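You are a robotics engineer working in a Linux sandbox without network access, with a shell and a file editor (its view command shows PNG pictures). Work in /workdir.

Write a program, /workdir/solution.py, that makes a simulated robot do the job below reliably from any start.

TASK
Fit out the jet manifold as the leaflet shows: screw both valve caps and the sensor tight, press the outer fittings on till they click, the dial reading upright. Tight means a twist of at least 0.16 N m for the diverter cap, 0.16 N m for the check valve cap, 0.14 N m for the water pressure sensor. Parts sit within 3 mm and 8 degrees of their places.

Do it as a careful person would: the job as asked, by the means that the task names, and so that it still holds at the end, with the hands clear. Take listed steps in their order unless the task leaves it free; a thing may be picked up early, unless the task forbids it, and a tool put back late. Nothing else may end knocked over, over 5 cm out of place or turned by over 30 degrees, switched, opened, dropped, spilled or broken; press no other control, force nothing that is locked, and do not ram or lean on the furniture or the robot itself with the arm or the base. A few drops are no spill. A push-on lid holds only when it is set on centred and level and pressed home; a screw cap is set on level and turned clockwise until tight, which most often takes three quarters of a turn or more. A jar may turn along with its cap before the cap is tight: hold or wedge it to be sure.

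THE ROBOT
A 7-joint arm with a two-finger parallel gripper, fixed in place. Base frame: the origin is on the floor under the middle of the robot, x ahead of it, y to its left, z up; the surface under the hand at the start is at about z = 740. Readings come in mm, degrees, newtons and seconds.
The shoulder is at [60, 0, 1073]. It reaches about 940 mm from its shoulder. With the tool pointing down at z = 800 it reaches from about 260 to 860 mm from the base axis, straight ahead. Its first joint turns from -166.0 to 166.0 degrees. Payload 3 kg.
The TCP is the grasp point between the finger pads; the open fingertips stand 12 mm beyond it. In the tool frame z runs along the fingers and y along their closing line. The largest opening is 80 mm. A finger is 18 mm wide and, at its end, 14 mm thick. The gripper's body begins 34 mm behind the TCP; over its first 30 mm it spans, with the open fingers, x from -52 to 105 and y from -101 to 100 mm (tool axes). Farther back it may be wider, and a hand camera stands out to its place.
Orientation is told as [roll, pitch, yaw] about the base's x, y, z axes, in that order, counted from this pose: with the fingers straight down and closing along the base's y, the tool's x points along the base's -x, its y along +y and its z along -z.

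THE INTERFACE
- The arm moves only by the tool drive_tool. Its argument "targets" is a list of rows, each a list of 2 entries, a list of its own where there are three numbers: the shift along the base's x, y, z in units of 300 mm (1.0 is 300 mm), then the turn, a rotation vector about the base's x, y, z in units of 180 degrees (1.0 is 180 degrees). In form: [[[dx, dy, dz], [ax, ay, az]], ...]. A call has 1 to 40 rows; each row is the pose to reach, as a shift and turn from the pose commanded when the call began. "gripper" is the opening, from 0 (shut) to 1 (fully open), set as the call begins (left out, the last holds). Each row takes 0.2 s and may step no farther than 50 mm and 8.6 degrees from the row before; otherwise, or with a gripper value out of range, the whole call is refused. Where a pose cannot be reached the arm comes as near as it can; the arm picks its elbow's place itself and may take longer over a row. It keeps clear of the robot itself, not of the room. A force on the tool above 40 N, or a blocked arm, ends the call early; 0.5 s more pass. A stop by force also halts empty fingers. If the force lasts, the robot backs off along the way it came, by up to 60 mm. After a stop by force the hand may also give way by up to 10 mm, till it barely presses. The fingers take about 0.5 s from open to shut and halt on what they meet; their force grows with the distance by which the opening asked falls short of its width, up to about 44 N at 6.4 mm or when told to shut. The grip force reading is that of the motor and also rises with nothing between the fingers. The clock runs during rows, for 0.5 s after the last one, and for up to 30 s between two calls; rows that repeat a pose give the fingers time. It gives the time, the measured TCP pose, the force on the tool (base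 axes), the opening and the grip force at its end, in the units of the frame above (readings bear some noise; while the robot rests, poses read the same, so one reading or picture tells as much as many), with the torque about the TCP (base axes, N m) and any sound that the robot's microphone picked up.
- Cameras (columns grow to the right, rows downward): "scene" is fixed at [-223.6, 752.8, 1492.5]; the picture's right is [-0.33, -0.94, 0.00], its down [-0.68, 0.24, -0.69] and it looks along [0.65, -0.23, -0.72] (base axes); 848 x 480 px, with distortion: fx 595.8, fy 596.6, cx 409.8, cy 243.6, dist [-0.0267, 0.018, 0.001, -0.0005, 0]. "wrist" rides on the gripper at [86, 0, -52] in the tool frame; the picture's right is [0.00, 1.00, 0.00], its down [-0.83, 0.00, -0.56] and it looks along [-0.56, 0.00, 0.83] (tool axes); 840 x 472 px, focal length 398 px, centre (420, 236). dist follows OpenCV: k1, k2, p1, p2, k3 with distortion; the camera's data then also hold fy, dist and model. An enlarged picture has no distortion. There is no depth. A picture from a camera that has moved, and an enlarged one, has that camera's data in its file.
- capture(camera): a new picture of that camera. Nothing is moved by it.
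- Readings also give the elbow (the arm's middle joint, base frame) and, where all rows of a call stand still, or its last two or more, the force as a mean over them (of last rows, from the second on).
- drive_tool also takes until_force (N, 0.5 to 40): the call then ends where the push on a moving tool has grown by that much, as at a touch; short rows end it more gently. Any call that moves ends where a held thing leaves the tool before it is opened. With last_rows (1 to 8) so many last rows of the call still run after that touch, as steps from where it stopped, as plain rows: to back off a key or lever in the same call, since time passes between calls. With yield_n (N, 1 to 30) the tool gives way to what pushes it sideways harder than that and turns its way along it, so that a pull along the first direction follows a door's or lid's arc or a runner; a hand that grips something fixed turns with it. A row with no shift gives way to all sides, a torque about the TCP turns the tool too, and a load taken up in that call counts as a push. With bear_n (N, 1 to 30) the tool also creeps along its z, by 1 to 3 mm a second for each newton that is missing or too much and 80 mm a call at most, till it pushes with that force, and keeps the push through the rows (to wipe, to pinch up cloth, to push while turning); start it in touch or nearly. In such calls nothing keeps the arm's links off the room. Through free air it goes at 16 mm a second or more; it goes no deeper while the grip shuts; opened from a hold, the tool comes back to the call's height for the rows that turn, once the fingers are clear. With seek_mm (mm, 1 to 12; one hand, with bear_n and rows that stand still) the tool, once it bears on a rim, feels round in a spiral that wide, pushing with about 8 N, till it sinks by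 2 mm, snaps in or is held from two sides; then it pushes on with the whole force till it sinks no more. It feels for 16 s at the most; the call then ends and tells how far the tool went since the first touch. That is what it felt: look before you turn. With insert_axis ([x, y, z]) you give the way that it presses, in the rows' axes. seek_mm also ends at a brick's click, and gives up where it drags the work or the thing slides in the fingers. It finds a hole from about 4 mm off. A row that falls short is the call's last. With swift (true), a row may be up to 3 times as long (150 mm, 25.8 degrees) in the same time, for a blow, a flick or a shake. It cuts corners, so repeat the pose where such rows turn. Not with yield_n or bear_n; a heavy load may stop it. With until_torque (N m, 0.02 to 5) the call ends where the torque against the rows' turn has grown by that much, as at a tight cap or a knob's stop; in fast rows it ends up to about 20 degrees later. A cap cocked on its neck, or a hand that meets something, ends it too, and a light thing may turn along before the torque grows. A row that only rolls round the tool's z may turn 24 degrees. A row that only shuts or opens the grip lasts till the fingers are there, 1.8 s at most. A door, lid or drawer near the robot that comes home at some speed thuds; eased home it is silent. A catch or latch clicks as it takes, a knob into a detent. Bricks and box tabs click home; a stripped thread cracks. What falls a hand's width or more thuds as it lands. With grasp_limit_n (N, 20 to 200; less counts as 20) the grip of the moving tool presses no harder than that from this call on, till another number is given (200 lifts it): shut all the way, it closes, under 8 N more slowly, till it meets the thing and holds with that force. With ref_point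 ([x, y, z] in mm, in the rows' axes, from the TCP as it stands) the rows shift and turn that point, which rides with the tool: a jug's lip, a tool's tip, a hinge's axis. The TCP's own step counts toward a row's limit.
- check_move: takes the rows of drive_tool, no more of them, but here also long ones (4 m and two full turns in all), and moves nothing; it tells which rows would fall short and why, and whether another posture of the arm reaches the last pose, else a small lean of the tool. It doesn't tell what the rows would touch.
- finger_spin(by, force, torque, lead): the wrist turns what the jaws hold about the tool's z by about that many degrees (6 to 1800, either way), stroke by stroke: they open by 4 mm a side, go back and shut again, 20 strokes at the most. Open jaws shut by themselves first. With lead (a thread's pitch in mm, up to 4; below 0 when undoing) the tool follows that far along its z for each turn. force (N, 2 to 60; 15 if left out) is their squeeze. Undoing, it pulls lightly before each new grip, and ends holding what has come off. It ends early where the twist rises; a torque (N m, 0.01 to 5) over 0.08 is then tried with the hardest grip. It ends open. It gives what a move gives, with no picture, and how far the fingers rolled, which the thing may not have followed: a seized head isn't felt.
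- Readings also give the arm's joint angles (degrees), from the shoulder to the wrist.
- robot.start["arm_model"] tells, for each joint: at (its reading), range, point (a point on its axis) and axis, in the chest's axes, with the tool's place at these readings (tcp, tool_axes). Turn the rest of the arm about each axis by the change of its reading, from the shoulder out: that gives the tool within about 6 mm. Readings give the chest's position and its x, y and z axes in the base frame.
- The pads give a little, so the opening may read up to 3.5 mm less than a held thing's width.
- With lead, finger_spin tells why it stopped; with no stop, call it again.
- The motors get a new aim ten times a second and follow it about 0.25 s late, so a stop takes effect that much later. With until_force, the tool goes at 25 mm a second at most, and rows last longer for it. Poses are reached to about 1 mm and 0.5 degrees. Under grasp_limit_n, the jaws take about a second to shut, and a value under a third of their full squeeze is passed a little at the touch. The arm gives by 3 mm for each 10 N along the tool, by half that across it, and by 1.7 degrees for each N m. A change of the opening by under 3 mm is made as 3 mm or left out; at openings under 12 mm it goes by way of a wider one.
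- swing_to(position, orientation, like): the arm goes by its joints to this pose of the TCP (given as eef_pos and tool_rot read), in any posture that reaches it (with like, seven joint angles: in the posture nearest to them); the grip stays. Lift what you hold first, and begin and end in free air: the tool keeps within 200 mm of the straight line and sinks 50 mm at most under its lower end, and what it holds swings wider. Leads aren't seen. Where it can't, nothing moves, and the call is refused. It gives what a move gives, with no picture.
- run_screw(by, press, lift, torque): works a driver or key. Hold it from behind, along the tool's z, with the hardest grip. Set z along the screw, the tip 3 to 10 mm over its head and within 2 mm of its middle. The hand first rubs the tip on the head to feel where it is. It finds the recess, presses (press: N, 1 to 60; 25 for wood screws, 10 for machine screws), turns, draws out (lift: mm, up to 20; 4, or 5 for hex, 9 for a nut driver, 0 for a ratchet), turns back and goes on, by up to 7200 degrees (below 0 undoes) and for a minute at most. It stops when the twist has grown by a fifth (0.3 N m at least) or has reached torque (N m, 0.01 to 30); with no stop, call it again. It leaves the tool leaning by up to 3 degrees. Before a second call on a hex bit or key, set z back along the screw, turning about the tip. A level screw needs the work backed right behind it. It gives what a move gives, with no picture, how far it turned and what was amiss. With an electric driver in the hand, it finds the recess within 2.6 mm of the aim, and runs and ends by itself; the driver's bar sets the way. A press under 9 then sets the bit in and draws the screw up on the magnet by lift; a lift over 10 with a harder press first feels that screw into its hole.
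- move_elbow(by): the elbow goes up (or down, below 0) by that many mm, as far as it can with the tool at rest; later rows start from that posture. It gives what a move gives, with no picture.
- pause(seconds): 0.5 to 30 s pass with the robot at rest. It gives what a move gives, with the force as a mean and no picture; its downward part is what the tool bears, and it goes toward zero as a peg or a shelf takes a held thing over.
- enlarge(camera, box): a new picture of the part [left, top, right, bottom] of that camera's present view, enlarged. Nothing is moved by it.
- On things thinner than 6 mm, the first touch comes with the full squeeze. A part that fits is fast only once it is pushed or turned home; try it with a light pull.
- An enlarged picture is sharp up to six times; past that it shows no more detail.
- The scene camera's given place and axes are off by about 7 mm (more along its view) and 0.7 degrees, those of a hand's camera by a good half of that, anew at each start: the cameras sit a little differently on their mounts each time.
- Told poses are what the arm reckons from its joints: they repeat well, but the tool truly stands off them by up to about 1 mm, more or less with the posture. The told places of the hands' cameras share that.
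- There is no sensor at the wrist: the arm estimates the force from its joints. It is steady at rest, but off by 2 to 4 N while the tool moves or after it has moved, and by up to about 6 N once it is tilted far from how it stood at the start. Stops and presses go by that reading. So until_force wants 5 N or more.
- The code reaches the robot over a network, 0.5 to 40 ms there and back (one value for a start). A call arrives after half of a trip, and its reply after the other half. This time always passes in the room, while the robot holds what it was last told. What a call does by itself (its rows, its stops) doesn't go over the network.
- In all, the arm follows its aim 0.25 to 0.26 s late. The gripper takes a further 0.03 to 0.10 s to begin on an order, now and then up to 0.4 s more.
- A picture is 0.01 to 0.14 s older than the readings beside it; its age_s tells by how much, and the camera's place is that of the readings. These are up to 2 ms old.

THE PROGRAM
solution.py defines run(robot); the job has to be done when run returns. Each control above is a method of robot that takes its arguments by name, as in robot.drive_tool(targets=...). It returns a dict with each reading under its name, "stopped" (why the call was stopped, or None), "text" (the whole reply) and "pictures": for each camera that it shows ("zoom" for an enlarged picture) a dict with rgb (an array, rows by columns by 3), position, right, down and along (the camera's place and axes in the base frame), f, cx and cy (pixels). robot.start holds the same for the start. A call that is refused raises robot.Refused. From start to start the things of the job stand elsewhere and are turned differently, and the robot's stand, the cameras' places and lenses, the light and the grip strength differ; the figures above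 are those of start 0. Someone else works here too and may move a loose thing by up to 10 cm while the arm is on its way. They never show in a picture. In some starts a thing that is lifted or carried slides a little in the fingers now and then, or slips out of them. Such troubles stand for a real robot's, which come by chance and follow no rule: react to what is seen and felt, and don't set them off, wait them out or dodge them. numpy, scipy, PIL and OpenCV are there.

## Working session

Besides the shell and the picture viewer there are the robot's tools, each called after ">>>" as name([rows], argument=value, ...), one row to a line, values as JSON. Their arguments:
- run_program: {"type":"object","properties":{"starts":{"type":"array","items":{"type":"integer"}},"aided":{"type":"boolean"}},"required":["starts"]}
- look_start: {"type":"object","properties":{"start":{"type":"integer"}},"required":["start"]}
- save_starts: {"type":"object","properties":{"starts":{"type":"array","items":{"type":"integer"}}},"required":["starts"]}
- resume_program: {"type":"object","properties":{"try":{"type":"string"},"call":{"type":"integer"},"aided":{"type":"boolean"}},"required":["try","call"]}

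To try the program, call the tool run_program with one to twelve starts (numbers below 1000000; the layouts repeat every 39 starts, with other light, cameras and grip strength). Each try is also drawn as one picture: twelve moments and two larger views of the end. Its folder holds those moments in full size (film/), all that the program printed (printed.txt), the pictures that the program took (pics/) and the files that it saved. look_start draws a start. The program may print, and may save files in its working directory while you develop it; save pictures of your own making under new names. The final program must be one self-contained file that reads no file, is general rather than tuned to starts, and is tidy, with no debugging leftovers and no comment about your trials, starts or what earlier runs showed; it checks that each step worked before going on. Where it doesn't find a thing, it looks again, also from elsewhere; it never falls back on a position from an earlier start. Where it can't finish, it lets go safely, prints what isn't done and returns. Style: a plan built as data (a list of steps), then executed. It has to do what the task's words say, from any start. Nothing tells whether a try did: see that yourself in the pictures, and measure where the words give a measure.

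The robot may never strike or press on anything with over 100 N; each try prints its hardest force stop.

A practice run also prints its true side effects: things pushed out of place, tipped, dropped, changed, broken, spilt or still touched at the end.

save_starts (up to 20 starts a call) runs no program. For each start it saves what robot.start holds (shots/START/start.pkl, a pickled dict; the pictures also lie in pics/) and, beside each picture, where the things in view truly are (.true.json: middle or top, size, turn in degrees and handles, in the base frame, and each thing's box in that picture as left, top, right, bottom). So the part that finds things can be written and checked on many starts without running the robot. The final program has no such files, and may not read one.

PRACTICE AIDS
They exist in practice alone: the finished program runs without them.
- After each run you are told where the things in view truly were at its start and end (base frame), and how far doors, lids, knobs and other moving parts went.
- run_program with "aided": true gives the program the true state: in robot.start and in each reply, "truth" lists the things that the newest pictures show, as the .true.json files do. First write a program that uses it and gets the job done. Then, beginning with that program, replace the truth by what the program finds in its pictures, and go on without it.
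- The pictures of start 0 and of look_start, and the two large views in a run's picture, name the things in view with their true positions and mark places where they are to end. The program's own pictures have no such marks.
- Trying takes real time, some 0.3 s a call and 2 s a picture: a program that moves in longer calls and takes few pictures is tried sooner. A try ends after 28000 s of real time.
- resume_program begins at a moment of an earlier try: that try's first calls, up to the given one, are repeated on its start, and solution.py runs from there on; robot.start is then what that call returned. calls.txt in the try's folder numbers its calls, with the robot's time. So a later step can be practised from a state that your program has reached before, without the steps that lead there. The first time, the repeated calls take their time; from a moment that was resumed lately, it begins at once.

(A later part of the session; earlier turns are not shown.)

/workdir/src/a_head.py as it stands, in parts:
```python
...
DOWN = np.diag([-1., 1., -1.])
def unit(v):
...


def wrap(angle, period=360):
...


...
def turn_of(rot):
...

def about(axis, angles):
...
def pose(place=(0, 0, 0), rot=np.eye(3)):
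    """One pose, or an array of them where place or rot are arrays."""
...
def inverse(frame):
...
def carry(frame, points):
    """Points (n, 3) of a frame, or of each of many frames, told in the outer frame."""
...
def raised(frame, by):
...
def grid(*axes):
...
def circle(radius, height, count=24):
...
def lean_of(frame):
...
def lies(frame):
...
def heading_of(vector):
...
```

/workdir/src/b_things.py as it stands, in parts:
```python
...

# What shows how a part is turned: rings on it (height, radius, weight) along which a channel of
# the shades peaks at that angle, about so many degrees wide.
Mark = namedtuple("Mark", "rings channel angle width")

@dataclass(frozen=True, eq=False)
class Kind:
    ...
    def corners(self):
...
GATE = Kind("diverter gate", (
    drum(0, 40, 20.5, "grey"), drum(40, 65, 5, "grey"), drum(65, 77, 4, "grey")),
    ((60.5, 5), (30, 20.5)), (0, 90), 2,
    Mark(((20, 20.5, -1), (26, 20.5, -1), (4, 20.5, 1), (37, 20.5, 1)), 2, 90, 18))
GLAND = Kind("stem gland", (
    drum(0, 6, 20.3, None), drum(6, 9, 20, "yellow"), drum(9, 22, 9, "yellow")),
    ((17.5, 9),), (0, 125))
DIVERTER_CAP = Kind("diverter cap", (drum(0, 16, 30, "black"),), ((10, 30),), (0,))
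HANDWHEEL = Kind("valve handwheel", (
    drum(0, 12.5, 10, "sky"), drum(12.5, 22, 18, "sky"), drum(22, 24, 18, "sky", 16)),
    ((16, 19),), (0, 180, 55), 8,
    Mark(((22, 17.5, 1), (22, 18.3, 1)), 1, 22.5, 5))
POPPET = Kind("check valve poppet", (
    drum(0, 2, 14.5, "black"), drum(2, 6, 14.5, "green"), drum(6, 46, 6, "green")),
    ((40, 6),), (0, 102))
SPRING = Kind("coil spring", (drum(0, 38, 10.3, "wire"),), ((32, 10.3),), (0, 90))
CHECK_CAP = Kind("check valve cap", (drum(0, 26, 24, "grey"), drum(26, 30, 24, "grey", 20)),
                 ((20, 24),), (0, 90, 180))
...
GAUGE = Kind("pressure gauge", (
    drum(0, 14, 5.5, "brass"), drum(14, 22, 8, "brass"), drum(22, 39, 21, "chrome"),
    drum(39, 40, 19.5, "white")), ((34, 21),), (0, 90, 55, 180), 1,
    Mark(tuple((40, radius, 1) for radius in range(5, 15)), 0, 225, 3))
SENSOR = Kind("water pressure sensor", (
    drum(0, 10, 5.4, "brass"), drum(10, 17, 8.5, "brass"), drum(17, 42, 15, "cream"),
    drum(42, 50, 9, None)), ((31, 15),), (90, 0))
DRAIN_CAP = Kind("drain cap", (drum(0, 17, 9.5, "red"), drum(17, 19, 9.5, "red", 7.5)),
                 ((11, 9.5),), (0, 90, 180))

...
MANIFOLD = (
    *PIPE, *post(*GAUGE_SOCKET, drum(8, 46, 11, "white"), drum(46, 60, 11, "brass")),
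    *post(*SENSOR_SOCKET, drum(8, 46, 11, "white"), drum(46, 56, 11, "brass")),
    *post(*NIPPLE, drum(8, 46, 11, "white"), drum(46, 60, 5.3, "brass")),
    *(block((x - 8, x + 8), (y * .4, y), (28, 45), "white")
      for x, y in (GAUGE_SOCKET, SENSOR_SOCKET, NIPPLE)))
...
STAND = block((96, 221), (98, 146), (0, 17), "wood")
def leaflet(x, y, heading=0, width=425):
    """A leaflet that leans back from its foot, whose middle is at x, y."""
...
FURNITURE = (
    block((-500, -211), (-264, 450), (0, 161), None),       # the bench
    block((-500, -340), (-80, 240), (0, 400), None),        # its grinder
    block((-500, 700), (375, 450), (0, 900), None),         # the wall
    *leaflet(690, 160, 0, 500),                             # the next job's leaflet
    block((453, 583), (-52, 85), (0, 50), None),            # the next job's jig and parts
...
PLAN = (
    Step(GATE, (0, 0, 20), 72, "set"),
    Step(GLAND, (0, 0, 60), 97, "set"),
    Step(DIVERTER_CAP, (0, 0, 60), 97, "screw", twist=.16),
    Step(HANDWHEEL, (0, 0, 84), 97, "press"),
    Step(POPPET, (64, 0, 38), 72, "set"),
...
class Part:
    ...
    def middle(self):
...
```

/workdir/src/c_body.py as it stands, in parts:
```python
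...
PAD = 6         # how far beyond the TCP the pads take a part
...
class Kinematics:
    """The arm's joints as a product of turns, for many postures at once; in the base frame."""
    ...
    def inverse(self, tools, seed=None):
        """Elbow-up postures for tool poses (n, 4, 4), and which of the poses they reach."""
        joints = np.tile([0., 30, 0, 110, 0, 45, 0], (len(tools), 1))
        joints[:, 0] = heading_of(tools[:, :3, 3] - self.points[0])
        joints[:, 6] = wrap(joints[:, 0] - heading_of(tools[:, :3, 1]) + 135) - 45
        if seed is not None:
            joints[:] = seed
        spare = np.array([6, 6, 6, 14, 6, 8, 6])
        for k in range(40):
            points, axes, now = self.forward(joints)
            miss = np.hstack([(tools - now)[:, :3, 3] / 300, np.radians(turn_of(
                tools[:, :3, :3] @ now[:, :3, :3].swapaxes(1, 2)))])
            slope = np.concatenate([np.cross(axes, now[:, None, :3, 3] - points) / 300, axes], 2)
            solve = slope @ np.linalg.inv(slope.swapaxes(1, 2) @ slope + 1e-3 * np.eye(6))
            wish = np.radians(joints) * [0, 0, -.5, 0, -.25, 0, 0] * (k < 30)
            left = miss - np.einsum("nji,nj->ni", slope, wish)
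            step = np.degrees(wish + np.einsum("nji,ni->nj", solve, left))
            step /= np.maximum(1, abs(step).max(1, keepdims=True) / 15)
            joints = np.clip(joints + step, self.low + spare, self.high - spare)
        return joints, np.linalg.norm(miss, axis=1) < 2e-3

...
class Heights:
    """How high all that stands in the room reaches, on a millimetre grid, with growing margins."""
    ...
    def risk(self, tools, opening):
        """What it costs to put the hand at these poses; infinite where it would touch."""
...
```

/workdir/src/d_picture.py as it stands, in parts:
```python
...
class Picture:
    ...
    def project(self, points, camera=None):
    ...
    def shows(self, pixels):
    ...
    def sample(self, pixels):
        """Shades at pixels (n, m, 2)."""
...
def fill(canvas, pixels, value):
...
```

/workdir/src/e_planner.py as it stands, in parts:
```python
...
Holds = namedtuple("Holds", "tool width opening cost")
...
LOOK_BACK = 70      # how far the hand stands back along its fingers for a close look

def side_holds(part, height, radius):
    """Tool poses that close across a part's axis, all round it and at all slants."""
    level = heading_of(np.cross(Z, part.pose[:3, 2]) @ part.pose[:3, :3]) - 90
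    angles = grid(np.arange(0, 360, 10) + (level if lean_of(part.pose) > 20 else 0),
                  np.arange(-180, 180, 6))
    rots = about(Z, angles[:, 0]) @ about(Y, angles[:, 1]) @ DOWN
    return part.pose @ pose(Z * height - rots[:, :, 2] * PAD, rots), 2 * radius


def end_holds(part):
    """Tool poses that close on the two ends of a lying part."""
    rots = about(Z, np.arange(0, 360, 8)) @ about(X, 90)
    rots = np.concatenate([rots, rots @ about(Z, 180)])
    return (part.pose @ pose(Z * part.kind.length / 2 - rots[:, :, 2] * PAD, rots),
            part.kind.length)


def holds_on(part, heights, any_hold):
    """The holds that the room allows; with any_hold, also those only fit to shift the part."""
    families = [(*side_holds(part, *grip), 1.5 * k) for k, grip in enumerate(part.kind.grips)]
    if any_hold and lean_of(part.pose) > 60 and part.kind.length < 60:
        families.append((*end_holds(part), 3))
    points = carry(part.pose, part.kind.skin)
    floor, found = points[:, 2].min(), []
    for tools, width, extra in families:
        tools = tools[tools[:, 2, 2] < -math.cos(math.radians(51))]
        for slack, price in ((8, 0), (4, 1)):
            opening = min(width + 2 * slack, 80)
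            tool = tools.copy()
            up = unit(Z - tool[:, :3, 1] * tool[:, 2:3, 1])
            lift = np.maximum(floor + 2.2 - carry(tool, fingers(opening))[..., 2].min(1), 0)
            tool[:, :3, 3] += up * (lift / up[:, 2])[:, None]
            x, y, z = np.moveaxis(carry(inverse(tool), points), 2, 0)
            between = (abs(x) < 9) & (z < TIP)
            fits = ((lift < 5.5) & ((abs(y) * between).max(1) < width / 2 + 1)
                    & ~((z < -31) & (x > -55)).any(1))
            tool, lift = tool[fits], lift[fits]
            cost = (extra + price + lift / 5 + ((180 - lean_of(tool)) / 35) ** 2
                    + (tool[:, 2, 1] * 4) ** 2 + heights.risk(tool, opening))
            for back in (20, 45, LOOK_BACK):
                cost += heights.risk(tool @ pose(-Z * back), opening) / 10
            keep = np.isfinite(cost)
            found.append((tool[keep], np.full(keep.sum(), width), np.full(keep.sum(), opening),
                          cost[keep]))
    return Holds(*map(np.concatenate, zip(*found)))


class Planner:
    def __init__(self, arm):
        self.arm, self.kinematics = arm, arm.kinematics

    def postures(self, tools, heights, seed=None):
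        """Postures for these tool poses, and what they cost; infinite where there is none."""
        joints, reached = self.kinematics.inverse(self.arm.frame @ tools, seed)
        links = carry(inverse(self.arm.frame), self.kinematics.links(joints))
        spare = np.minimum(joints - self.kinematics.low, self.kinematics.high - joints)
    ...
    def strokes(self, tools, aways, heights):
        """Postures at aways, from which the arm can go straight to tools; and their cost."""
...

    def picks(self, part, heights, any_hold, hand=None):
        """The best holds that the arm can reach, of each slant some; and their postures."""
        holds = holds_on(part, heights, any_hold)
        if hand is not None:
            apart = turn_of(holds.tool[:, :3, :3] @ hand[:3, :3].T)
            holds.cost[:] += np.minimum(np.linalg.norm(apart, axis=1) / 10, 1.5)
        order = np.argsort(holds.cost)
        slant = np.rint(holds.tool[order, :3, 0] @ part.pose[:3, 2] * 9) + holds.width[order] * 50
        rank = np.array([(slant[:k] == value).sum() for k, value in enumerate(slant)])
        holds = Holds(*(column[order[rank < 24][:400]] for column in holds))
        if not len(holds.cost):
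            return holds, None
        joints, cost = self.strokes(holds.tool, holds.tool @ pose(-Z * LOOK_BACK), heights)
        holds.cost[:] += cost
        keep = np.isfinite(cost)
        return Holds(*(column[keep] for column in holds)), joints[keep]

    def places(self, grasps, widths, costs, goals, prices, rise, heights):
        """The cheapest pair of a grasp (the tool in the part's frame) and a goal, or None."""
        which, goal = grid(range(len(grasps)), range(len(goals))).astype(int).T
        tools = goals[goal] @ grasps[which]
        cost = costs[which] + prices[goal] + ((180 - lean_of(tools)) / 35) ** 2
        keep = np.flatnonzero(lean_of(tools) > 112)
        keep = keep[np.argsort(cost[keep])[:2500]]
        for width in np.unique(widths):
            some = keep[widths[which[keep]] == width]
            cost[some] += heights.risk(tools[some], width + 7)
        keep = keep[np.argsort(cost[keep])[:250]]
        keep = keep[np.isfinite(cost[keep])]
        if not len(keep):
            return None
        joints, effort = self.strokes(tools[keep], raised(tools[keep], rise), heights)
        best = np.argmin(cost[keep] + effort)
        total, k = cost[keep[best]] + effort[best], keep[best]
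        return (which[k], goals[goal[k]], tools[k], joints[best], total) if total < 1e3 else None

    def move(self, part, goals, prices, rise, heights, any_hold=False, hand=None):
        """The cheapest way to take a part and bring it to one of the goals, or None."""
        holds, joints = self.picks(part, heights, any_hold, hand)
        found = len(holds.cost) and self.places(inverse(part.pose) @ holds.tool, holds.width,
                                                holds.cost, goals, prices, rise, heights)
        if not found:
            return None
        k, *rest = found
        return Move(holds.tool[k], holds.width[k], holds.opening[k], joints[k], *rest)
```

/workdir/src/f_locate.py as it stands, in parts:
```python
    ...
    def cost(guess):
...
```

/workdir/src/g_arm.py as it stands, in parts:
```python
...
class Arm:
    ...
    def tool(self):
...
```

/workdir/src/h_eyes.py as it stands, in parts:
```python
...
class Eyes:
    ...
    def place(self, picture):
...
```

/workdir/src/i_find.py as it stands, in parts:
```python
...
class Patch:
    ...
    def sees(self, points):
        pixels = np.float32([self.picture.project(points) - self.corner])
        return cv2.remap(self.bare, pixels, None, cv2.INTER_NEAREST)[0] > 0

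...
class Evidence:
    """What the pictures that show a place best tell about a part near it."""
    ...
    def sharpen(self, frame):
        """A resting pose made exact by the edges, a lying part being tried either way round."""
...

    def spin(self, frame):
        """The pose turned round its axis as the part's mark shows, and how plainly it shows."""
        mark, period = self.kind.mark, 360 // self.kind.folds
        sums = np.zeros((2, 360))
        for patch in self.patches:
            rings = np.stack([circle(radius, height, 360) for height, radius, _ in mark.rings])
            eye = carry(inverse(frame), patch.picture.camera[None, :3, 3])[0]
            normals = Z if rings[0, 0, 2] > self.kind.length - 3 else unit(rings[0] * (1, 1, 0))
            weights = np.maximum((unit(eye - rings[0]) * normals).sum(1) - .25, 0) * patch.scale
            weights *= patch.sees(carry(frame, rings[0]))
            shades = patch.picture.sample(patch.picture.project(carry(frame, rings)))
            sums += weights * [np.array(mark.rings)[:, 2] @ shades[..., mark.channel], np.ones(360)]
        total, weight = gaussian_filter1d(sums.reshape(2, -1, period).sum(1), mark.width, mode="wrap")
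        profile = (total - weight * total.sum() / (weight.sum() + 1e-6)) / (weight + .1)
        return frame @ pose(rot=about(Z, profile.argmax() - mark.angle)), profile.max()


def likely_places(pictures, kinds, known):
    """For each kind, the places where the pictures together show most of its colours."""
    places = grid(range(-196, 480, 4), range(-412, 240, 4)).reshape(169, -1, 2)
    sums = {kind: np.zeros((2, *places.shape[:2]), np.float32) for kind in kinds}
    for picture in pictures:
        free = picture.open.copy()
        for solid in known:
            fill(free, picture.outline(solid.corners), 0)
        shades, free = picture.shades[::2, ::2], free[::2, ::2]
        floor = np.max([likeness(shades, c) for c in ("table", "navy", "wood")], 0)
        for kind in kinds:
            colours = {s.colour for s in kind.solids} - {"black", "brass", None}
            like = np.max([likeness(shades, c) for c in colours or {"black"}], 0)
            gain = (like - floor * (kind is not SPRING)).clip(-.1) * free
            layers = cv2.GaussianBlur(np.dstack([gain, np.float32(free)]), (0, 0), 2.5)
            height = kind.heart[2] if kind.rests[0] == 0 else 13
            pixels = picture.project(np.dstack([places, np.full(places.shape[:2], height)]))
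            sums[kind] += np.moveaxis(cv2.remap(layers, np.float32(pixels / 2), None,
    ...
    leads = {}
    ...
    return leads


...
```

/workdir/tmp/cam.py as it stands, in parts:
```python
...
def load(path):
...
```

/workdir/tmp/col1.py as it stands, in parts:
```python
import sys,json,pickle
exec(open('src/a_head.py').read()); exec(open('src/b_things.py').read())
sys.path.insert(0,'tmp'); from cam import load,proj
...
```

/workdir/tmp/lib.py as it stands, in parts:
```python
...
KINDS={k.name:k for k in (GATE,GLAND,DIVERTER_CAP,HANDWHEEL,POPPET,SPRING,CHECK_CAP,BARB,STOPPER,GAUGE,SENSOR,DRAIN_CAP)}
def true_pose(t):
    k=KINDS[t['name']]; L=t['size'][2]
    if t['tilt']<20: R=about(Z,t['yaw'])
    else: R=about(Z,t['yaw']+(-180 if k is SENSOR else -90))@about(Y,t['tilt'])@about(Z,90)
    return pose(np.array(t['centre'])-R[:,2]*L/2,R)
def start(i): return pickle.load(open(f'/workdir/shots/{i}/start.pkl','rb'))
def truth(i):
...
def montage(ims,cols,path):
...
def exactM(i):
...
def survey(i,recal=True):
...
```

View /workdir/tmp/a.png

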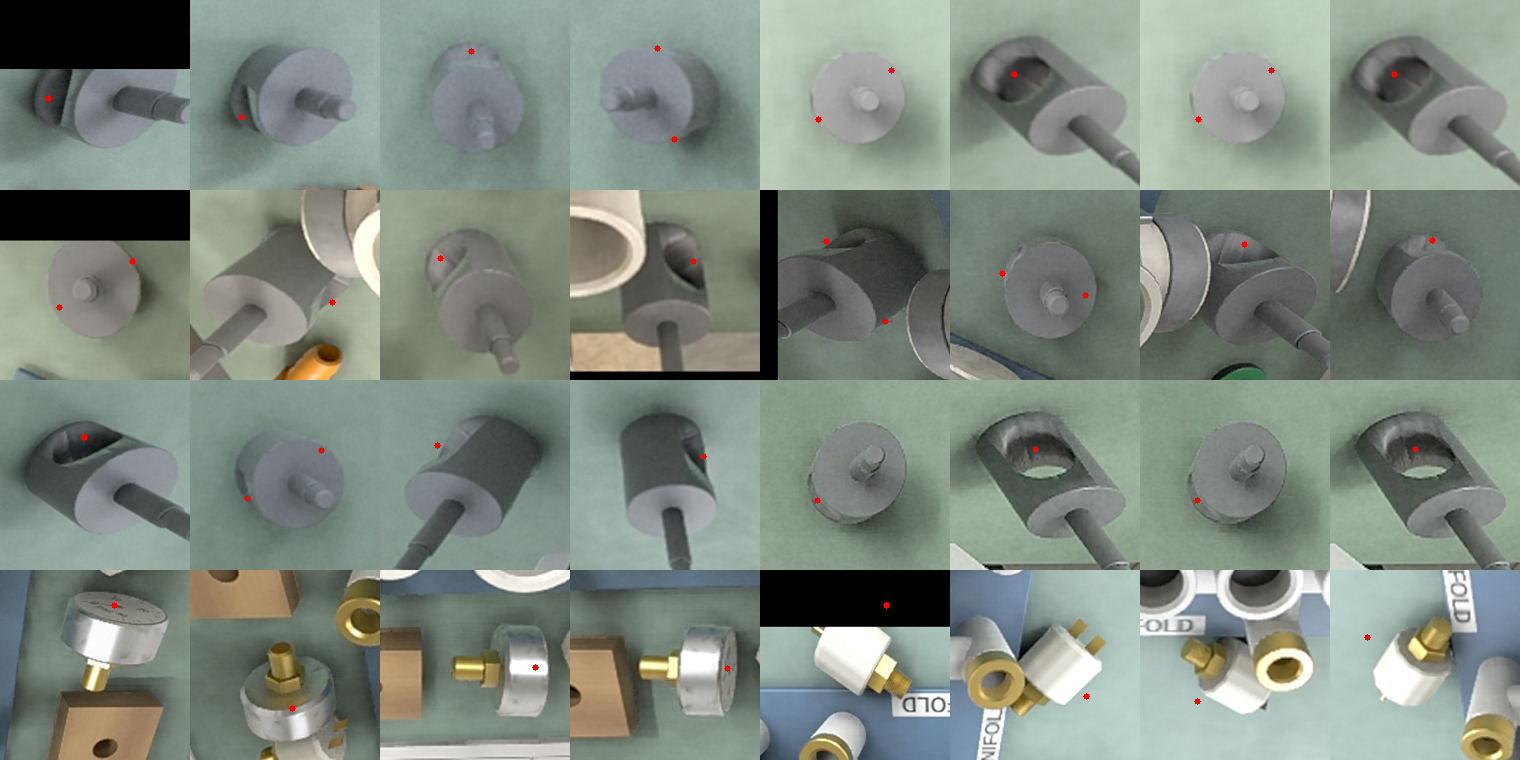

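```bash
cd /workdir && python3 - <<'E'
s=open('src/i_find.py').read()
s=s.replace("for height, radius, _ in mark.rings])","for height, radius in mark.rings])")
s=s.replace("            sums += weights * [np.array(mark.rings)[:, 2] @ shades[..., mark.channel], np.ones(360)]","            sums += weights * [abs(shades - shades[0])[..., mark.channel].mean(0), np.ones(360)]")
open('src/i_find.py','w').write(s)
s=open('src/b_things.py').read()
s=s.replace('''# What shows how a part is turned: rings on it (height, radius, weight) along which a channel of
# the shades peaks at that angle, about so many degrees wide.''','''# What shows how a part is turned: rings on it (height, radius) that differ from the first ring
# in a channel of the shades at that angle, over about so many degrees.''')
s=s.replace('Mark(((20, 20.5, -1), (26, 20.5, -1), (4, 20.5, 1), (37, 20.5, 1)), 2, 90, 18))','Mark([(height, 20.5) for height in (36, *range(11, 31, 2))], 2, 90, 18))')
s=s.replace('Mark(((22, 17.5, 1), (22, 18.3, 1)), 1, 22.5, 5))','Mark([(22, 13), (22, 17.5), (22, 18.3)], 1, 0, 5))')
s=s.replace('Mark(tuple((40, radius, 1) for radius in range(5, 15)), 0, 225, 3))','Mark([(40, radius) for radius in (18, *range(5, 15))], 0, 225, 3))')
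open('src/b_things.py','w').write(s)
E
cat > tmp/d3.py <<'E'
exec(open('tmp/lib.py').read())
leaf=pickle.load(open('tmp/leaf.pkl','rb')); R={}
for i in leaf:
    P,d=survey(i,False)
    T=[Part(KINDS[t['name']],inverse(d['frame'])@true_pose(t)) for t in truth(i) if t['name'] in KINDS]
    for t in T:
        if not t.kind.mark or lies(t.pose): continue
        known=[*MANIFOLD,*FURNITURE,*leaflet(*leaf[i]),*[s for o in T if o is not t for s in o.solids]]
        ev=Evidence(P,t.kind,t.middle,known); f,_=ev.sharpen(t.pose); g,q=ev.spin(f)
        R.setdefault(t.kind.name,[]).append((round(wrap(heading_of(g[:3,0])-heading_of(t.pose[:3,0]),360/t.kind.folds)),round(float(q),3)))
for k,v in R.items(): print(k,v)
E
python3 tmp/d3.py
```

```text
diverter gate [(-10, 0.142), (-9, 0.058), (-20, 0.083), (-15, 0.078), (65, 0.082), (67, 0.124), (-19, 0.122), (8, 0.071), (3, 0.176), (-17, 0.141), (5, 0.112), (-18, 0.062), (-17, 0.068), (-21, 0.062)]
valve handwheel [(0, 0.009), (0, 0.01), (0, 0.011), (0, 0.013), (-1, 0.011), (-1, 0.01), (0, 0.014), (0, 0.007), (0, 0.017), (0, 0.01), (0, 0.011), (1, 0.008), (0, 0.009), (0, 0.01)]
pressure gauge [(0, 0.026), (1, 0.034), (2, 0.025), (1, 0.049), (0, 0.016), (1, 0.045), (-3, 0.043), (-2, 0.038), (0, 0.068), (0, 0.029), (1, 0.057), (3, 0.049), (0, 0.033)]
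```

```bash
cd /workdir && python3 - <<'E'
s=open('src/i_find.py').read()
a=s.index('    def spin'); b=s.index('def likely_places')
s=s[:a]+'''    def spin(self, frame):
        """The pose turned round its axis as the part's mark shows, and how plainly it shows."""
        mark, period = self.kind.mark, 360 // self.kind.folds
        spun = pose(rot=about(Z, range(360)))
        points = carry(spun, mark.on)
        normals = Z if mark.on[0, 2] > self.kind.length - 3 else unit(points * (1, 1, 0))
        sums = np.zeros((2, 360))
        for patch in self.patches:
            picture = patch.picture
            eye = carry(inverse(frame), picture.camera[None, :3, 3])[0]
            weights = np.maximum((unit(eye - points) * normals).sum(2) - .25, 0) * patch.scale
            weights *= patch.sees(carry(frame @ spun, mark.on))
            on, off = (picture.sample(picture.project(carry(frame @ spun, some)))[..., mark.channel]
                       for some in (mark.on, mark.off))
            sums += (weights * np.sqrt(abs(on - off))).mean(1), weights.mean(1)
        total, weight = gaussian_filter1d(sums.reshape(2, -1, period).sum(1), 2, mode="wrap")
        profile = (total - weight * total.sum() / (weight.sum() + 1e-6)) / np.sqrt(weight + .1)
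        return frame @ spun[profile.argmax()], profile.max()


'''+s[b:]
s=s.replace('''        pixels = np.float32([self.picture.project(points) - self.corner])
        return cv2.remap(self.bare, pixels, None, cv2.INTER_NEAREST)[0] > 0''','''        pixels = np.float32(self.picture.project(points.reshape(1, -1, 3)) - self.corner)
        return cv2.remap(self.bare, pixels, None, cv2.INTER_NEAREST).reshape(points.shape[:-1]) > 0''')
open('src/i_find.py','w').write(s)
s=open('src/b_things.py').read()
a=s.index('# What shows how'); b=s.index('@dataclass(frozen')
s=s[:a]+'''# What shows how a part is turned: points on it and off it, and the channel where they differ.
Mark = namedtuple("Mark", "on off channel")
CROSS_HOLE = Mark(*(np.c_[x, np.sqrt(20.5 ** 2 - x ** 2), z + 20]
                    for x, z, _ in (circle(10.8, 0).T, circle(13.2, 0).T)), 2)
NOTCH = Mark(grid((17.5, 18.3), (-1.5, 0, 1.5), [22]), grid((12, 13), (-1.5, 0, 1.5), [22]), 1)
NEEDLE = Mark(*(np.array([circle(radius, 40)[k] for radius in range(5, 15)]) for k in (15, 3)), 0)


'''+s[b:]
import re
s=re.sub(r',\n    Mark\(\[\(height.*\n',', CROSS_HOLE)\n',s); s=re.sub(r',\n    Mark\(\[\(22.*\n',', NOTCH)\n',s); s=re.sub(r',\n    Mark\(\[\(40.*\n',', NEEDLE)\n',s)
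s=s.replace("for k in (15, 3)), 0)","for k in (15, 17)), 0)")
open('src/b_things.py','w').write(s)
E
python3 tmp/d3.py
```

```text
diverter gate [(-2, 0.151), (-1, 0.203), (-1, 0.161), (-5, 0.254), (4, 0.059), (5, 0.147), (-5, 0.167), (-1, 0.167), (1, 0.277), (-1, 0.272), (0, 0.162), (0, 0.183), (-2, 0.251), (6, 0.115)]
valve handwheel [(0, 0.153), (0, 0.166), (0, 0.207), (0, 0.208), (-1, 0.181), (0, 0.186), (1, 0.268), (0, 0.089), (0, 0.31), (0, 0.18), (0, 0.2), (1, 0.142), (1, 0.136), (0, 0.165)]
pressure gauge [(-30, 0.177), (1, 0.247), (2, 0.24), (-31, 0.388), (-1, 0.19), (1, 0.314), (-2, 0.315), (-33, 0.39), (-30, 0.501), (-1, 0.213), (-29, 0.332), (-27, 0.225), (1, 0.296)]
```

```bash
cd /workdir && python3 - <<'E'
s=open('src/b_things.py').read()
a=s.index('NEEDLE ='); b=s.index('\n',a)
s=s[:a]+'NEEDLE = Mark(np.linspace((-3.5, -3.5, 40), (-10, -10, 40), 10), circle(13, 40, 24)[1:11], 0)'+s[b:]
open('src/b_things.py','w').write(s)
E
python3 tmp/d3.py; python3 - <<'E'
s=open('/workdir/src/b_things.py').read()
a=s.index('NEEDLE ='); b=s.index('\n',a)
s=s[:a]+'NEEDLE = Mark(np.linspace((-3.5, -3.5, 40), (-10, -10, 40), 10), circle(18, 40, 10), 0)'+s[b:]
open('/workdir/src/b_things.py','w').write(s)
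E
python3 tmp/d3.py | tail -1; cat tmp/p1.py
```

```text
diverter gate [(-2, 0.151), (-1, 0.203), (-1, 0.161), (-5, 0.254), (4, 0.059), (5, 0.147), (-5, 0.167), (-1, 0.167), (1, 0.277), (-1, 0.272), (0, 0.162), (0, 0.183), (-2, 0.251), (6, 0.115)]
valve handwheel [(0, 0.153), (0, 0.166), (0, 0.207), (0, 0.208), (-1, 0.181), (0, 0.186), (1, 0.268), (0, 0.089), (0, 0.31), (0, 0.18), (0, 0.2), (1, 0.142), (1, 0.136), (0, 0.165)]
pressure gauge [(0, 0.179), (1, 0.253), (2, 0.243), (-1, 0.349), (0, 0.156), (1, 0.315), (-2, 0.318), (-2, 0.367), (0, 0.507), (-1, 0.218), (1, 0.325), (3, 0.228), (1, 0.304)]
pressure gauge [(0, 0.184), (1, 0.255), (1, 0.253), (-1, 0.346), (0, 0.156), (1, 0.326), (-2, 0.322), (-2, 0.376), (0, 0.518), (-1, 0.22), (1, 0.338), (3, 0.237), (1, 0.309)]
exec(open('tmp/lib.py').read())
LETGO={GATE:0,GLAND:3,DIVERTER_CAP:6,POPPET:2,SPRING:4,CHECK_CAP:6,SENSOR:6}
allp=[]
for i in map(int,sys.argv[1:]):
    t0=time.time(); M=exactM(i); pl=Planner(Kinematics(start(i)),M); parts=[Part(KINDS[t['name']],inverse(M)@true_pose(t)) for t in truth(i) if t['name'] in KINDS]
    out=[]
    for st in PLAN:
        cand=[p for p in parts if p.kind is st.kind and not p.fitted]
        if not cand: out.append('?'); continue
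        sp=np.arange(0,360,10) if st.kind is not GAUGE else np.array([0.])
        goals=pose(np.add(st.place,[0,0,LETGO.get(st.kind,0)]),about(Z,sp)); res=[]
        for p in cand:
            H=Heights([o for o in parts if o is not p]); m=pl.move(p,goals,np.zeros(len(goals)),st.entry-st.place[2]+15,H)
            res.append((m.cost if m else np.inf,p,m,H))
        c,p,m,H=min(res,key=lambda r:r[0])
        if c>9:
            h,_=pl.picks(p,H,True); out.append(f"{st.kind.name[-7:]}{p.middle.round().astype(int)}:{c:.0f}/{h.cost.min() if len(h.cost) else np.inf:.0f}")
        elif st.how=='screw' and st.kind is not SENSOR and lean_of(m.place)<179: out.append(f'{st.kind.name[:5]}lean')
        p.pose=pose(st.place); p.fitted=True
    print(i,len(parts),round(time.time()-t0),*out,flush=True)
```

```bash
cd /workdir && python3 - <<'E'
s=open('src/e_planner.py').read()
a=s.index('def side_holds'); b=s.index('def end_holds')
s=s[:a]+'''def side_holds(part, height, radius):
    """Tool poses that close across a part's axis, all round it and at all slants."""
    if lies(part.pose):
        level = heading_of(np.cross(Z, part.pose[:3, 2]) @ part.pose[:3, :3]) - 90
        angles = grid(level + grid((0, 180), range(-24, 25, 8)).sum(1), range(-180, 180, 3))
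    else:
        angles = grid(range(0, 360, 45 if part.kind is HANDWHEEL else 10), range(-180, 180, 6))
    rots = about(Z, angles[:, 0]) @ about(Y, angles[:, 1]) @ DOWN
    return part.pose @ pose(Z * height - rots[:, :, 2] * PAD, rots), 2 * radius


'''+s[b:]
s=s.replace("if any_hold and lean_of(part.pose) > 60 and part.kind.length < 60:","if any_hold and lies(part.pose) and part.kind.length < 60:")
open('src/e_planner.py','w').write(s)
s=open('src/b_things.py').read()
s=s.replace("((16, 19),)","((16, 17.8),)").replace("((11, 9.5),)","((13, 9.5),)")
open('src/b_things.py','w').write(s)
s=open('tmp/lib.py').read()
s=s.replace("    else: R=about(Z,t['yaw']+(-180 if k is SENSOR else -90))","    else: R=about(Z,t['yaw']+off+(-180 if k is SENSOR else 90 if k is GAUGE else -90))").replace("def true_pose(t):","def true_pose(t,off=0):")
s+='''
class FakeArm:
    def __init__(s,i): s.kinematics=Kinematics(start(i)); s.frame=exactM(i)
def layout(i):
    M=exactM(i); leaf=pickle.load(open('/workdir/tmp/leaf.pkl','rb'))
    parts=[Part(KINDS[t['name']],inverse(M)@true_pose(t,90*(i==38 and 'sensor' in t['name']))) for t in truth(i) if t['name'] in KINDS]
    return parts,[STAND,*(leaflet(*leaf[i]) if i in leaf else leaflet(85,180,0,425))]
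'''
open('tmp/lib.py','w').write(s)
E
cat > tmp/p1.py <<'E'
exec(open('tmp/lib.py').read())
LETGO={GATE:0,GLAND:3,DIVERTER_CAP:6,POPPET:2,SPRING:4,CHECK_CAP:6,SENSOR:6}
for i in map(int,sys.argv[1:]):
    t0=time.time(); pl=Planner(FakeArm(i)); parts,fixed=layout(i)
    out=[]
    for st in PLAN:
        cand=[p for p in parts if p.kind is st.kind and not p.fitted]
        if not cand: out.append('?'); continue
        sp=np.arange(0,360,10) if st.kind is not GAUGE else np.array([0.])
        goals=pose(np.add(st.place,[0,0,LETGO.get(st.kind,0)]),about(Z,sp)); res=[]
        for p in cand:
            H=Heights(fixed+[s for o in parts if o is not p for s in o.solids]); m=pl.move(p,goals,np.zeros(len(goals)),st.entry-st.place[2]+15,H)
            res.append((m.cost if m else np.inf,p,m,H))
        c,p,m,H=min(res,key=lambda r:r[0])
        if c>10:
            h,_=pl.picks(p,H,True); out.append(f"{st.kind.name[-6:]}({p.middle[0]:.0f},{p.middle[1]:.0f}):{c:.0f}/{h.cost.min() if len(h.cost) else np.inf:.0f}")
        elif st.how=='screw' and st.kind is not SENSOR and lean_of(m.place)<179: out.append(f'{st.kind.name[:5]}lean')
        p.pose=pose(st.place); p.fitted=True
    print(i,round(time.time()-t0),*out,flush=True)
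E
(python3 tmp/p1.py $(seq 0 19) > tmp/o1.txt 2>&1 & python3 tmp/p1.py $(seq 20 38) > tmp/o2.txt 2>&1; wait); cat tmp/o1.txt tmp/o2.txt
```

```text
0 7 spring(-84,112):inf/1 e barb(151,-156):inf/0 topper(244,-12):inf/inf e barb(64,-245):inf/0
1 6 diverlean spring(-170,122):inf/2 checklean e barb(306,-52):inf/4 topper(155,-157):inf/0 e barb(251,-21):inf/7
2 5 diverlean checklean e barb(20,-105):10/3 e barb(-75,103):inf/inf e barb(297,-141):inf/0 sensor(318,1):10/0
3 6  gland(4,106):inf/1 diverlean poppet(-140,90):inf/inf spring(-165,-133):inf/1 topper(385,8):inf/3 e barb(-89,-272):inf/0 sensor(372,-101):inf/1
4 6 checklean e barb(-157,-65):inf/inf topper(274,73):inf/3 e barb(-97,-120):inf/1
5 6 diverlean checklean e barb(-40,-104):inf/1 topper(252,-40):inf/inf sensor(46,58):inf/inf
6 6 diverlean e barb(290,-119):inf/0 topper(373,-164):inf/0 e barb(195,-114):inf/0 sensor(-43,119):inf/4
7 5 checklean e barb(-186,61):inf/2 e barb(267,-140):inf/0 topper(-73,-257):inf/0 e barb(248,52):inf/4 sensor(375,19):14/3
8 6  gland(-147,-11):inf/2 diverlean poppet(-148,-138):inf/0 e barb(345,-124):inf/0 sensor(184,-131):inf/0
9 6 e barb(214,-131):inf/2 topper(123,-100):inf/4 e barb(156,-227):inf/1 sensor(-22,-65):inf/3
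10 6 diverlean checklean e barb(-112,-2):inf/5 e barb(319,138):inf/4 sensor(349,-221):inf/0
11 5 diverlean dwheel(-150,32):inf/inf checklean e barb(364,20):inf/1 topper(269,137):inf/2 e barb(361,-83):inf/2 sensor(239,-119):inf/0
12 6 diverlean spring(-78,94):inf/1 e barb(39,116):inf/7 e barb(-15,-140):inf/0 e barb(395,-65):inf/3
13 6  gland(-142,93):inf/2 e barb(-1,119):inf/1 e barb(28,-100):inf/4 e barb(294,-102):inf/0
14 6 spring(-103,141):inf/1 checklean e barb(-136,-165):inf/0 e barb(278,113):inf/4 sensor(313,36):inf/0
15 6 e barb(253,-46):inf/5 e barb(154,-58):inf/inf sensor(39,171):inf/inf
16 5 diverlean e barb(194,-123):inf/1 topper(375,-39):inf/1 e barb(279,70):inf/0 sensor(93,68):inf/inf
17 5 spring(-66,-15):inf/3 e barb(37,85):inf/8 e barb(303,-9):inf/4 e barb(97,-88):inf/inf sensor(43,-121):inf/3
18 5 spring(-178,-236):inf/2 checklean e barb(-17,-100):inf/4 topper(165,-109):inf/3 e barb(337,-149):inf/1 sensor(237,-218):inf/0
19 5 e barb(-141,172):inf/inf topper(-153,-76):inf/inf e barb(71,-103):inf/7  gauge(88,92):inf/0
20 6 e barb(276,121):inf/2 topper(1,96):inf/inf e barb(295,49):inf/1 sensor(184,78):inf/inf in cap(64,133):14/3
21 6 r gate(-21,-309):inf/0 poppet(89,-276):inf/0 checklean e barb(293,-135):inf/4 e barb(292,198):inf/inf e barb(153,-109):inf/5 sensor(241,-98):inf/0
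22 6 diverlean topper(197,-114):inf/1 e barb(275,119):inf/4
23 5 spring(-43,101):inf/0 e barb(82,-92):inf/4 e barb(262,-130):inf/0 sensor(385,149):inf/1
24 5 dwheel(-138,143):inf/inf e barb(-48,-315):inf/0 topper(68,85):inf/inf e barb(76,-143):inf/1 sensor(-41,94):inf/2
25 6 e barb(164,-82):inf/inf e barb(60,133):inf/inf topper(253,-2):inf/inf e barb(301,-178):inf/1 sensor(69,-127):inf/0
26 5 dwheel(-125,133):inf/inf poppet(-70,11):inf/3 e barb(261,-281):inf/0 sensor(213,-103):inf/2
27 6 poppet(-12,144):inf/0 e barb(17,-104):inf/4 topper(216,-123):inf/1
28 6 e barb(259,-48):inf/5 e barb(-124,-128):13/2 topper(-80,-270):inf/0 e barb(-122,-25):inf/inf  gauge(53,107):inf/inf sensor(12,107):inf/1
29 6 spring(45,-290):inf/1 checklean e barb(-49,-108):inf/2
30 7 diverlean e barb(327,-44):11/0 e barb(209,-159):inf/0 topper(-105,-177):inf/0 e barb(-132,-42):inf/8 sensor(197,-111):inf/1
31 7 poppet(19,127):inf/0 e barb(372,33):14/1 e barb(218,-223):inf/0 sensor(396,-63):inf/3
32 6 diverlean poppet(-80,110):inf/1 e barb(307,116):inf/0 e barb(18,-92):inf/7 sensor(-24,111):inf/2
33 6 r gate(-161,63):inf/0 diverlean checklean e barb(250,-29):inf/inf e barb(213,-87):inf/6 e barb(121,-155):inf/0
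34 6 r gate(-38,-288):inf/0 e barb(424,53):inf/inf e barb(257,70):inf/3 sensor(346,132):inf/0
35 5 poppet(90,-235):inf/0 checklean e barb(-181,30):inf/inf e barb(342,-179):inf/0 topper(446,-55):inf/8 e barb(-7,102):inf/5  gauge(-148,125):inf/1 sensor(287,-78):inf/0
36 6 checklean e barb(37,106):inf/2 topper(237,-198):inf/0 e barb(118,-203):inf/0 sensor(-138,116):inf/7
37 6 r gate(-39,106):inf/0 spring(-64,6):inf/inf e barb(197,-135):inf/0 sensor(372,-99):10/3
38 6 diverlean spring(-168,35):inf/1 checklean e barb(365,45):10/1 e barb(-70,13):inf/inf sensor(143,-85):inf/inf
```

```bash
cd /workdir && cat > tmp/q.py <<'E'
exec(open('tmp/lib.py').read())
for i,k,place in ((21,GATE,(0,0,20)),(0,SPRING,(64,0,48))):
    pl=Planner(FakeArm(i)); parts,fixed=layout(i)
    p=[p for p in parts if p.kind is k][0]; H=Heights(fixed+[s for o in parts if o is not p for s in o.solids])
    print(p.pose.round(2))
    h,j=pl.picks(p,H,False); print(len(h.cost),np.sort(h.cost)[:5],np.unique(h.width))
    goals=pose(place,about(Z,np.arange(0,360,10))); g=inverse(p.pose)@h.tool
    T=goals@g[h.cost.argmin()]; print(T[0].round(2),H.risk(T,h.width[0]+7)); print(pl.strokes(T,raised(T,60),H)[1])
print([ (t['name'],t['tilt']) for i in range(39) for t in truth(i) if t['name'] in KINDS and KINDS[t['name']].rests[0]==0 and t['tilt']>0])
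E
python3 tmp/q.py
```

```text
[[   0.91    0.42    0.    -21.4 ]
 [  -0.42    0.91    0.   -309.  ]
 [   0.      0.      1.     -0.5 ]
 [   0.      0.      0.      1.  ]]
114 [0.42578715 0.42820657 0.42822166 0.43587929 0.43590634] [10. 41.]
[[ 0.73 -0.64  0.24 -1.42]
 [-0.61 -0.77 -0.2   1.19]
 [ 0.31  0.   -0.95 86.21]
 [ 0.    0.    0.    1.  ]] [inf inf inf inf inf inf inf inf inf inf inf inf inf inf inf inf inf inf inf inf inf inf inf inf inf inf inf inf inf inf inf inf inf inf inf inf]
[0.         0.         0.         0.         0.         0.         0.         0.         0.         0.         0.         0.02062483 0.07149463 0.10471202 0.12656382 0.42423363        inf        inf
        inf 0.67235913 0.23058697 0.         0.         0.         0.         0.         0.         0.         0.         0.         0.         0.         0.         0.         0.         0.        ]
[[ -1.    -0.07   0.   -84.  ]
 [  0.07  -1.     0.   111.86]
 [  0.     0.     1.     0.  ]
 [  0.     0.     0.     1.  ]]
30 [0.76284252 0.79885845 0.95170693 0.95662984 1.2905554 ] [20.6]
[[ 0.46 -0.87  0.2  62.78]
 [-0.79 -0.5  -0.35  2.11]
 [ 0.41  0.   -0.91 85.48]
 [ 0.    0.    0.    1.  ]] [inf inf inf inf inf inf inf inf inf inf inf inf inf inf inf inf inf inf inf inf inf inf inf inf inf inf inf inf inf inf inf inf inf inf inf inf]
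[0.37595943 0.11042954 0.         0.         0.         0.         0.         0.         0.         0.         0.         0.         0.         0.         0.01955924 0.07761295 0.12843799 0.14322385
 0.76165442        inf        inf        inf 0.38647339 0.010868   0.         0.         0.         0.         0.         0.         0.         0.         0.         0.23967112 0.45802053 0.51299993]
[('pressure gauge', 90)]
```

```bash
cd /workdir && cat > tmp/q.py <<'E'
exec(open('tmp/lib.py').read())
for i,k,place in ((21,GATE,(0,0,20)),(0,SPRING,(64,0,48))):
    pl=Planner(FakeArm(i)); parts,fixed=layout(i)
    p=[p for p in parts if p.kind is k][0]; H=Heights(fixed+[s for o in parts if o is not p for s in o.solids])
    h=holds_on(p,H,False); print(len(h.cost),np.unique((180-lean_of(h.tool)).round(),return_counts=True))
    v=h.tool[lean_of(h.tool)>179][:36:3]; print(h.cost[lean_of(h.tool)>179][:36:3])
    if len(v):
        j,c=pl.postures(v,H); print(j.round(),c,pl.kinematics.low,pl.kinematics.high, (pl.arm.frame@v[0])[:3,3])
E
python3 tmp/q.py
```

```text
1270 (array([ 0.,  6., 12., 18., 24., 30., 36., 42., 48.]), array([ 72, 144, 144, 144, 144, 144, 140, 138, 200]))
[0. 0. 0. 0. 0. 0. 0. 0. 0. 0. 0. 0.]
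[[   3.    4.   23.  160.   -6.    9. -203.]
 [  28.    4.   -0.  160.    0.    9.  113.]
 [  28.    4.   -0.  160.    0.    9.   83.]
 [  28.    4.   -0.  160.    0.    9.   53.]
 [  28.    4.   -0.  160.    0.    9.   23.]
 [  28.    4.   -0.  160.    0.    9.   -7.]
 [  28.    4.   -0.  160.    0.    9.  -37.]
 [  28.    4.   -0.  160.    0.    9.  -67.]
 [  28.    4.   -0.  160.    0.    9.  -97.]
 [  28.    4.   -0.  160.    0.    9. -127.]
 [  28.    4.   -0.  160.    0.    9. -157.]
 [  28.    4.   -0.  160.    0.    9. -187.]] [inf inf inf inf inf inf inf inf inf inf inf inf] [-164.  -99. -164.    6. -164.  -33. -209.] [164.  99. 164. 174. 164. 179. 119.] [356. 158. 806.]
556 (array([ 0.,  6., 12., 18., 24., 30., 36., 42., 48.]), array([ 72, 142, 112,  94,  58,  40,  26,  10,   2]))
[0.5 1.5 0.5 0.5 0.  0.5 0.5 1.5 0.5 0.  0.5 0.5]
[[  70.   86.    0.   20.   -0.   73.  -61.]
 [  70.   86.    0.   20.   -0.   73.  -91.]
 [  70.   86.    0.   20.   -0.   73. -121.]
 [  70.   86.   -0.   20.   -0.   73. -151.]
 [  70.   86.   -0.   20.   -0.   73. -181.]
 [  69.   86.    2.   20.   -2.   73. -203.]
 [  70.   86.   -1.   20.    1.   73.  113.]
 [  70.   86.    0.   20.   -0.   73.   89.]
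 [  70.   86.    0.   20.   -0.   73.   59.]
 [  70.   86.    0.   20.   -0.   73.   29.]
 [  70.   86.    0.   20.   -0.   73.   -1.]
 [  70.   86.    0.   20.   -0.   73.  -31.]] [inf inf inf inf inf inf inf inf inf inf inf inf] [-164.  -99. -164.    6. -164.  -33. -209.] [164.  99. 164. 174. 164. 179. 119.] [358. 812. 778.]
```

```bash
cd /workdir && python3 - <<'E'
s=open('src/e_planner.py').read()
a=s.index('    def picks(')
s=s[:a]+'''    def picks(self, part, heights, any_hold, hand=None):
        """The best holds of all sorts that the arm can reach, and their postures."""
        holds = holds_on(part, heights, any_hold)
        if hand is not None:
            apart = turn_of(holds.tool[:, :3, :3] @ hand[:3, :3].T)
            holds.cost[:] += np.minimum(np.linalg.norm(apart, axis=1) / 10, 1.5)
        best = cheapest(holds.cost, np.c_[holds.tool[:, :3, ::2].reshape(-1, 6) * 14, holds.width])
        holds = Holds(*(column[best[:1000]] for column in holds))
        if not len(best):
            return holds, None
        joints, cost = self.strokes(holds.tool, holds.tool @ pose(-Z * LOOK_BACK), heights)
        holds.cost[:] += cost
        keep = np.isfinite(cost)
        return Holds(*(column[keep] for column in holds)), joints[keep]

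    def places(self, grasps, widths, costs, goals, prices, rise, heights):
        """The cheapest pair of a grasp (the tool in the part's frame) and a goal, or None."""
        which, goal = grid(range(len(grasps)), range(len(goals))).astype(int).T
        steep = np.einsum("gj,hj->hg", goals[:, 2, :3], grasps[:, :3, 2]).ravel() < -.37
        which, goal = which[steep], goal[steep]
        tools = goals[goal] @ grasps[which]
        cost = costs[which] + prices[goal] + ((180 - lean_of(tools)) / 35) ** 2
        keep = cheapest(cost, np.c_[tools[:, :3, ::2].reshape(-1, 6) * 10, goals[goal, :3, 3],
                                    widths[which]])[:6000]
        for width in np.unique(widths):
            some = keep[widths[which[keep]] == width]
            cost[some] += heights.risk(tools[some], width + 7)
        keep = keep[np.argsort(cost[keep])]
        keep = keep[np.isfinite(cost[keep])]
        for start in range(0, min(len(keep), 1000), 200):
            some = keep[start:start + 200]
            joints, effort = self.strokes(tools[some], raised(tools[some], rise), heights)
            best = np.argmin(cost[some] + effort)
            if np.isfinite(effort[best]):
                k = some[best]
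                return which[k], goals[goal[k]], tools[k], joints[best], cost[k] + effort[best]
        return None

'''+s[s.index('    def move('):]
s=s.replace('''class Planner:''','''def cheapest(costs, traits):
    """Of each set of choices whose traits round alike, the cheapest; in the order of their cost."""
    order = np.argsort(costs)
    keys = np.rint(traits[order]) @ np.pi ** np.arange(traits.shape[1])
    return order[np.sort(np.unique(keys, return_index=True)[1])]


class Planner:''')
open('src/e_planner.py','w').write(s)
s=open('src/c_body.py').read()
s=s.replace("spare = np.array([6, 6, 6, 14, 6, 8, 6])","spare = np.array([6, 6, 6, 8, 6, 8, 6])")
open('src/c_body.py','w').write(s)
E
cat > tmp/p2.py <<'E'
exec(open('tmp/lib.py').read())
done=[s for st in PLAN for s in Part(st.kind,pose(st.place)).solids]
for i in map(int,sys.argv[1:]):
    t0=time.time(); pl=Planner(FakeArm(i)); parts,fixed=layout(i); out=[]
    H0=Heights(fixed)
    for p in parts:
        def c(H):
            h,_=pl.picks(p,H,True); return h.cost.min() if len(h.cost) else np.inf
        a=c(Heights(fixed+[s for o in parts if o is not p for s in o.solids]))
        if a>8:
            b=c(H0); out.append(f"{p.kind.name[-6:]}({p.middle[0]:.0f},{p.middle[1]:.0f},{heading_of(p.pose[:3,2])*lies(p.pose):.0f}):{a:.0f}/{b:.0f}")
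    print(i,round(time.time()-t0),*out,flush=True)
E
(python3 tmp/p2.py $(seq 0 19) > tmp/o1.txt 2>&1 & python3 tmp/p2.py $(seq 20 38) > tmp/o2.txt 2>&1; wait); cat tmp/o1.txt tmp/o2.txt
```

```text
0 4 topper(244,-12,98):inf/inf
1 3 e barb(251,-21,-103):10/6
2 3 e barb(-75,103,42):inf/inf
3 3 poppet(-140,90,0):inf/4
4 3 e barb(-157,-65,145):inf/inf
5 3 topper(252,-40,177):inf/inf
6 3
7 3 e barb(-186,61,-7):inf/2
8 3
9 3
10 4
11 3 dwheel(-150,32,0):inf/inf
12 3
13 4
14 3
15 4 e barb(154,-58,-54):inf/inf sensor(39,171,132):inf/inf
16 3 sensor(93,68,-177):inf/inf
17 3 e barb(37,85,175):8/8 e barb(97,-88,169):9/8
18 3
19 3 dwheel(-166,55,0):inf/1 e barb(-141,172,-26):inf/inf topper(-153,-76,-143):inf/inf
20 3 sensor(184,78,-63):inf/inf
21 3 e barb(292,198,93):inf/inf
22 3
23 3
24 3 dwheel(-138,143,0):inf/inf topper(68,85,-7):11/11
25 4 e barb(164,-82,7):inf/inf e barb(60,133,-162):inf/inf topper(253,-2,-140):inf/inf
26 3 dwheel(-125,133,0):inf/inf
27 4
28 4 e barb(-122,-25,-173):inf/inf  gauge(53,107,175):inf/inf sensor(12,107,-66):inf/1
29 3
30 4 e barb(-132,-42,-57):8/8
31 4
32 3
33 3 e barb(250,-29,-109):inf/7
34 3 e barb(424,53,-150):inf/inf
35 3 e barb(-181,30,-122):inf/inf
36 4
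37 4
38 4 sensor(143,-85,145):inf/inf
```

```bash
cd /workdir && cat > tmp/p3.py <<'E'
exec(open('tmp/lib.py').read())
cases={0:(244,-12),2:(-75,103),4:(-157,-65),5:(252,-40),11:(-150,32),15:(154,-58),115:(39,171),16:(93,68),19:(-141,172),119:(-153,-76),20:(184,78),21:(292,198),24:(-138,143),25:(164,-82),125:(60,133),225:(253,-2),26:(-125,133),28:(-122,-25),128:(53,107),34:(424,53),35:(-181,30),38:(143,-85)}
ims=[]
for n,xy in cases.items():
    i=n%100; pl=Planner(FakeArm(i)); parts,fixed=layout(i); p=min(parts,key=lambda p:np.linalg.norm(p.middle[:2]-xy)); H=Heights(fixed)
    h=holds_on(p,H,True); j,r=pl.kinematics.inverse(pl.arm.frame@h.tool) if len(h.cost) else (0,np.zeros(0))
    base=inverse(pl.arm.frame)[:2,3]
    m=cv2.applyColorMap(np.uint8(np.clip(H.maps[0]/10,0,127)*2),cv2.COLORMAP_JET)[...,::-1].copy()
    for o in parts:
        for s in o.solids: fill(m,s.corners[:,:2]-H.CORNER,(255,255,255) if o is p else (120,120,120))
    x,y=np.int32(xy-H.CORNER); im=np.ascontiguousarray(m[y-125:y+125,x-125:x+125][::-1])
    cv2.putText(im,f'L{i} {len(h.cost)} {r.sum()} r{np.linalg.norm(p.middle[:2]-base):.0f}',(3,15),0,.5,(255,255,255),2); ims.append(im)
montage(ims,6,'tmp/a.png')
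E
python3 tmp/p3.py
```

```text
(no output)
```

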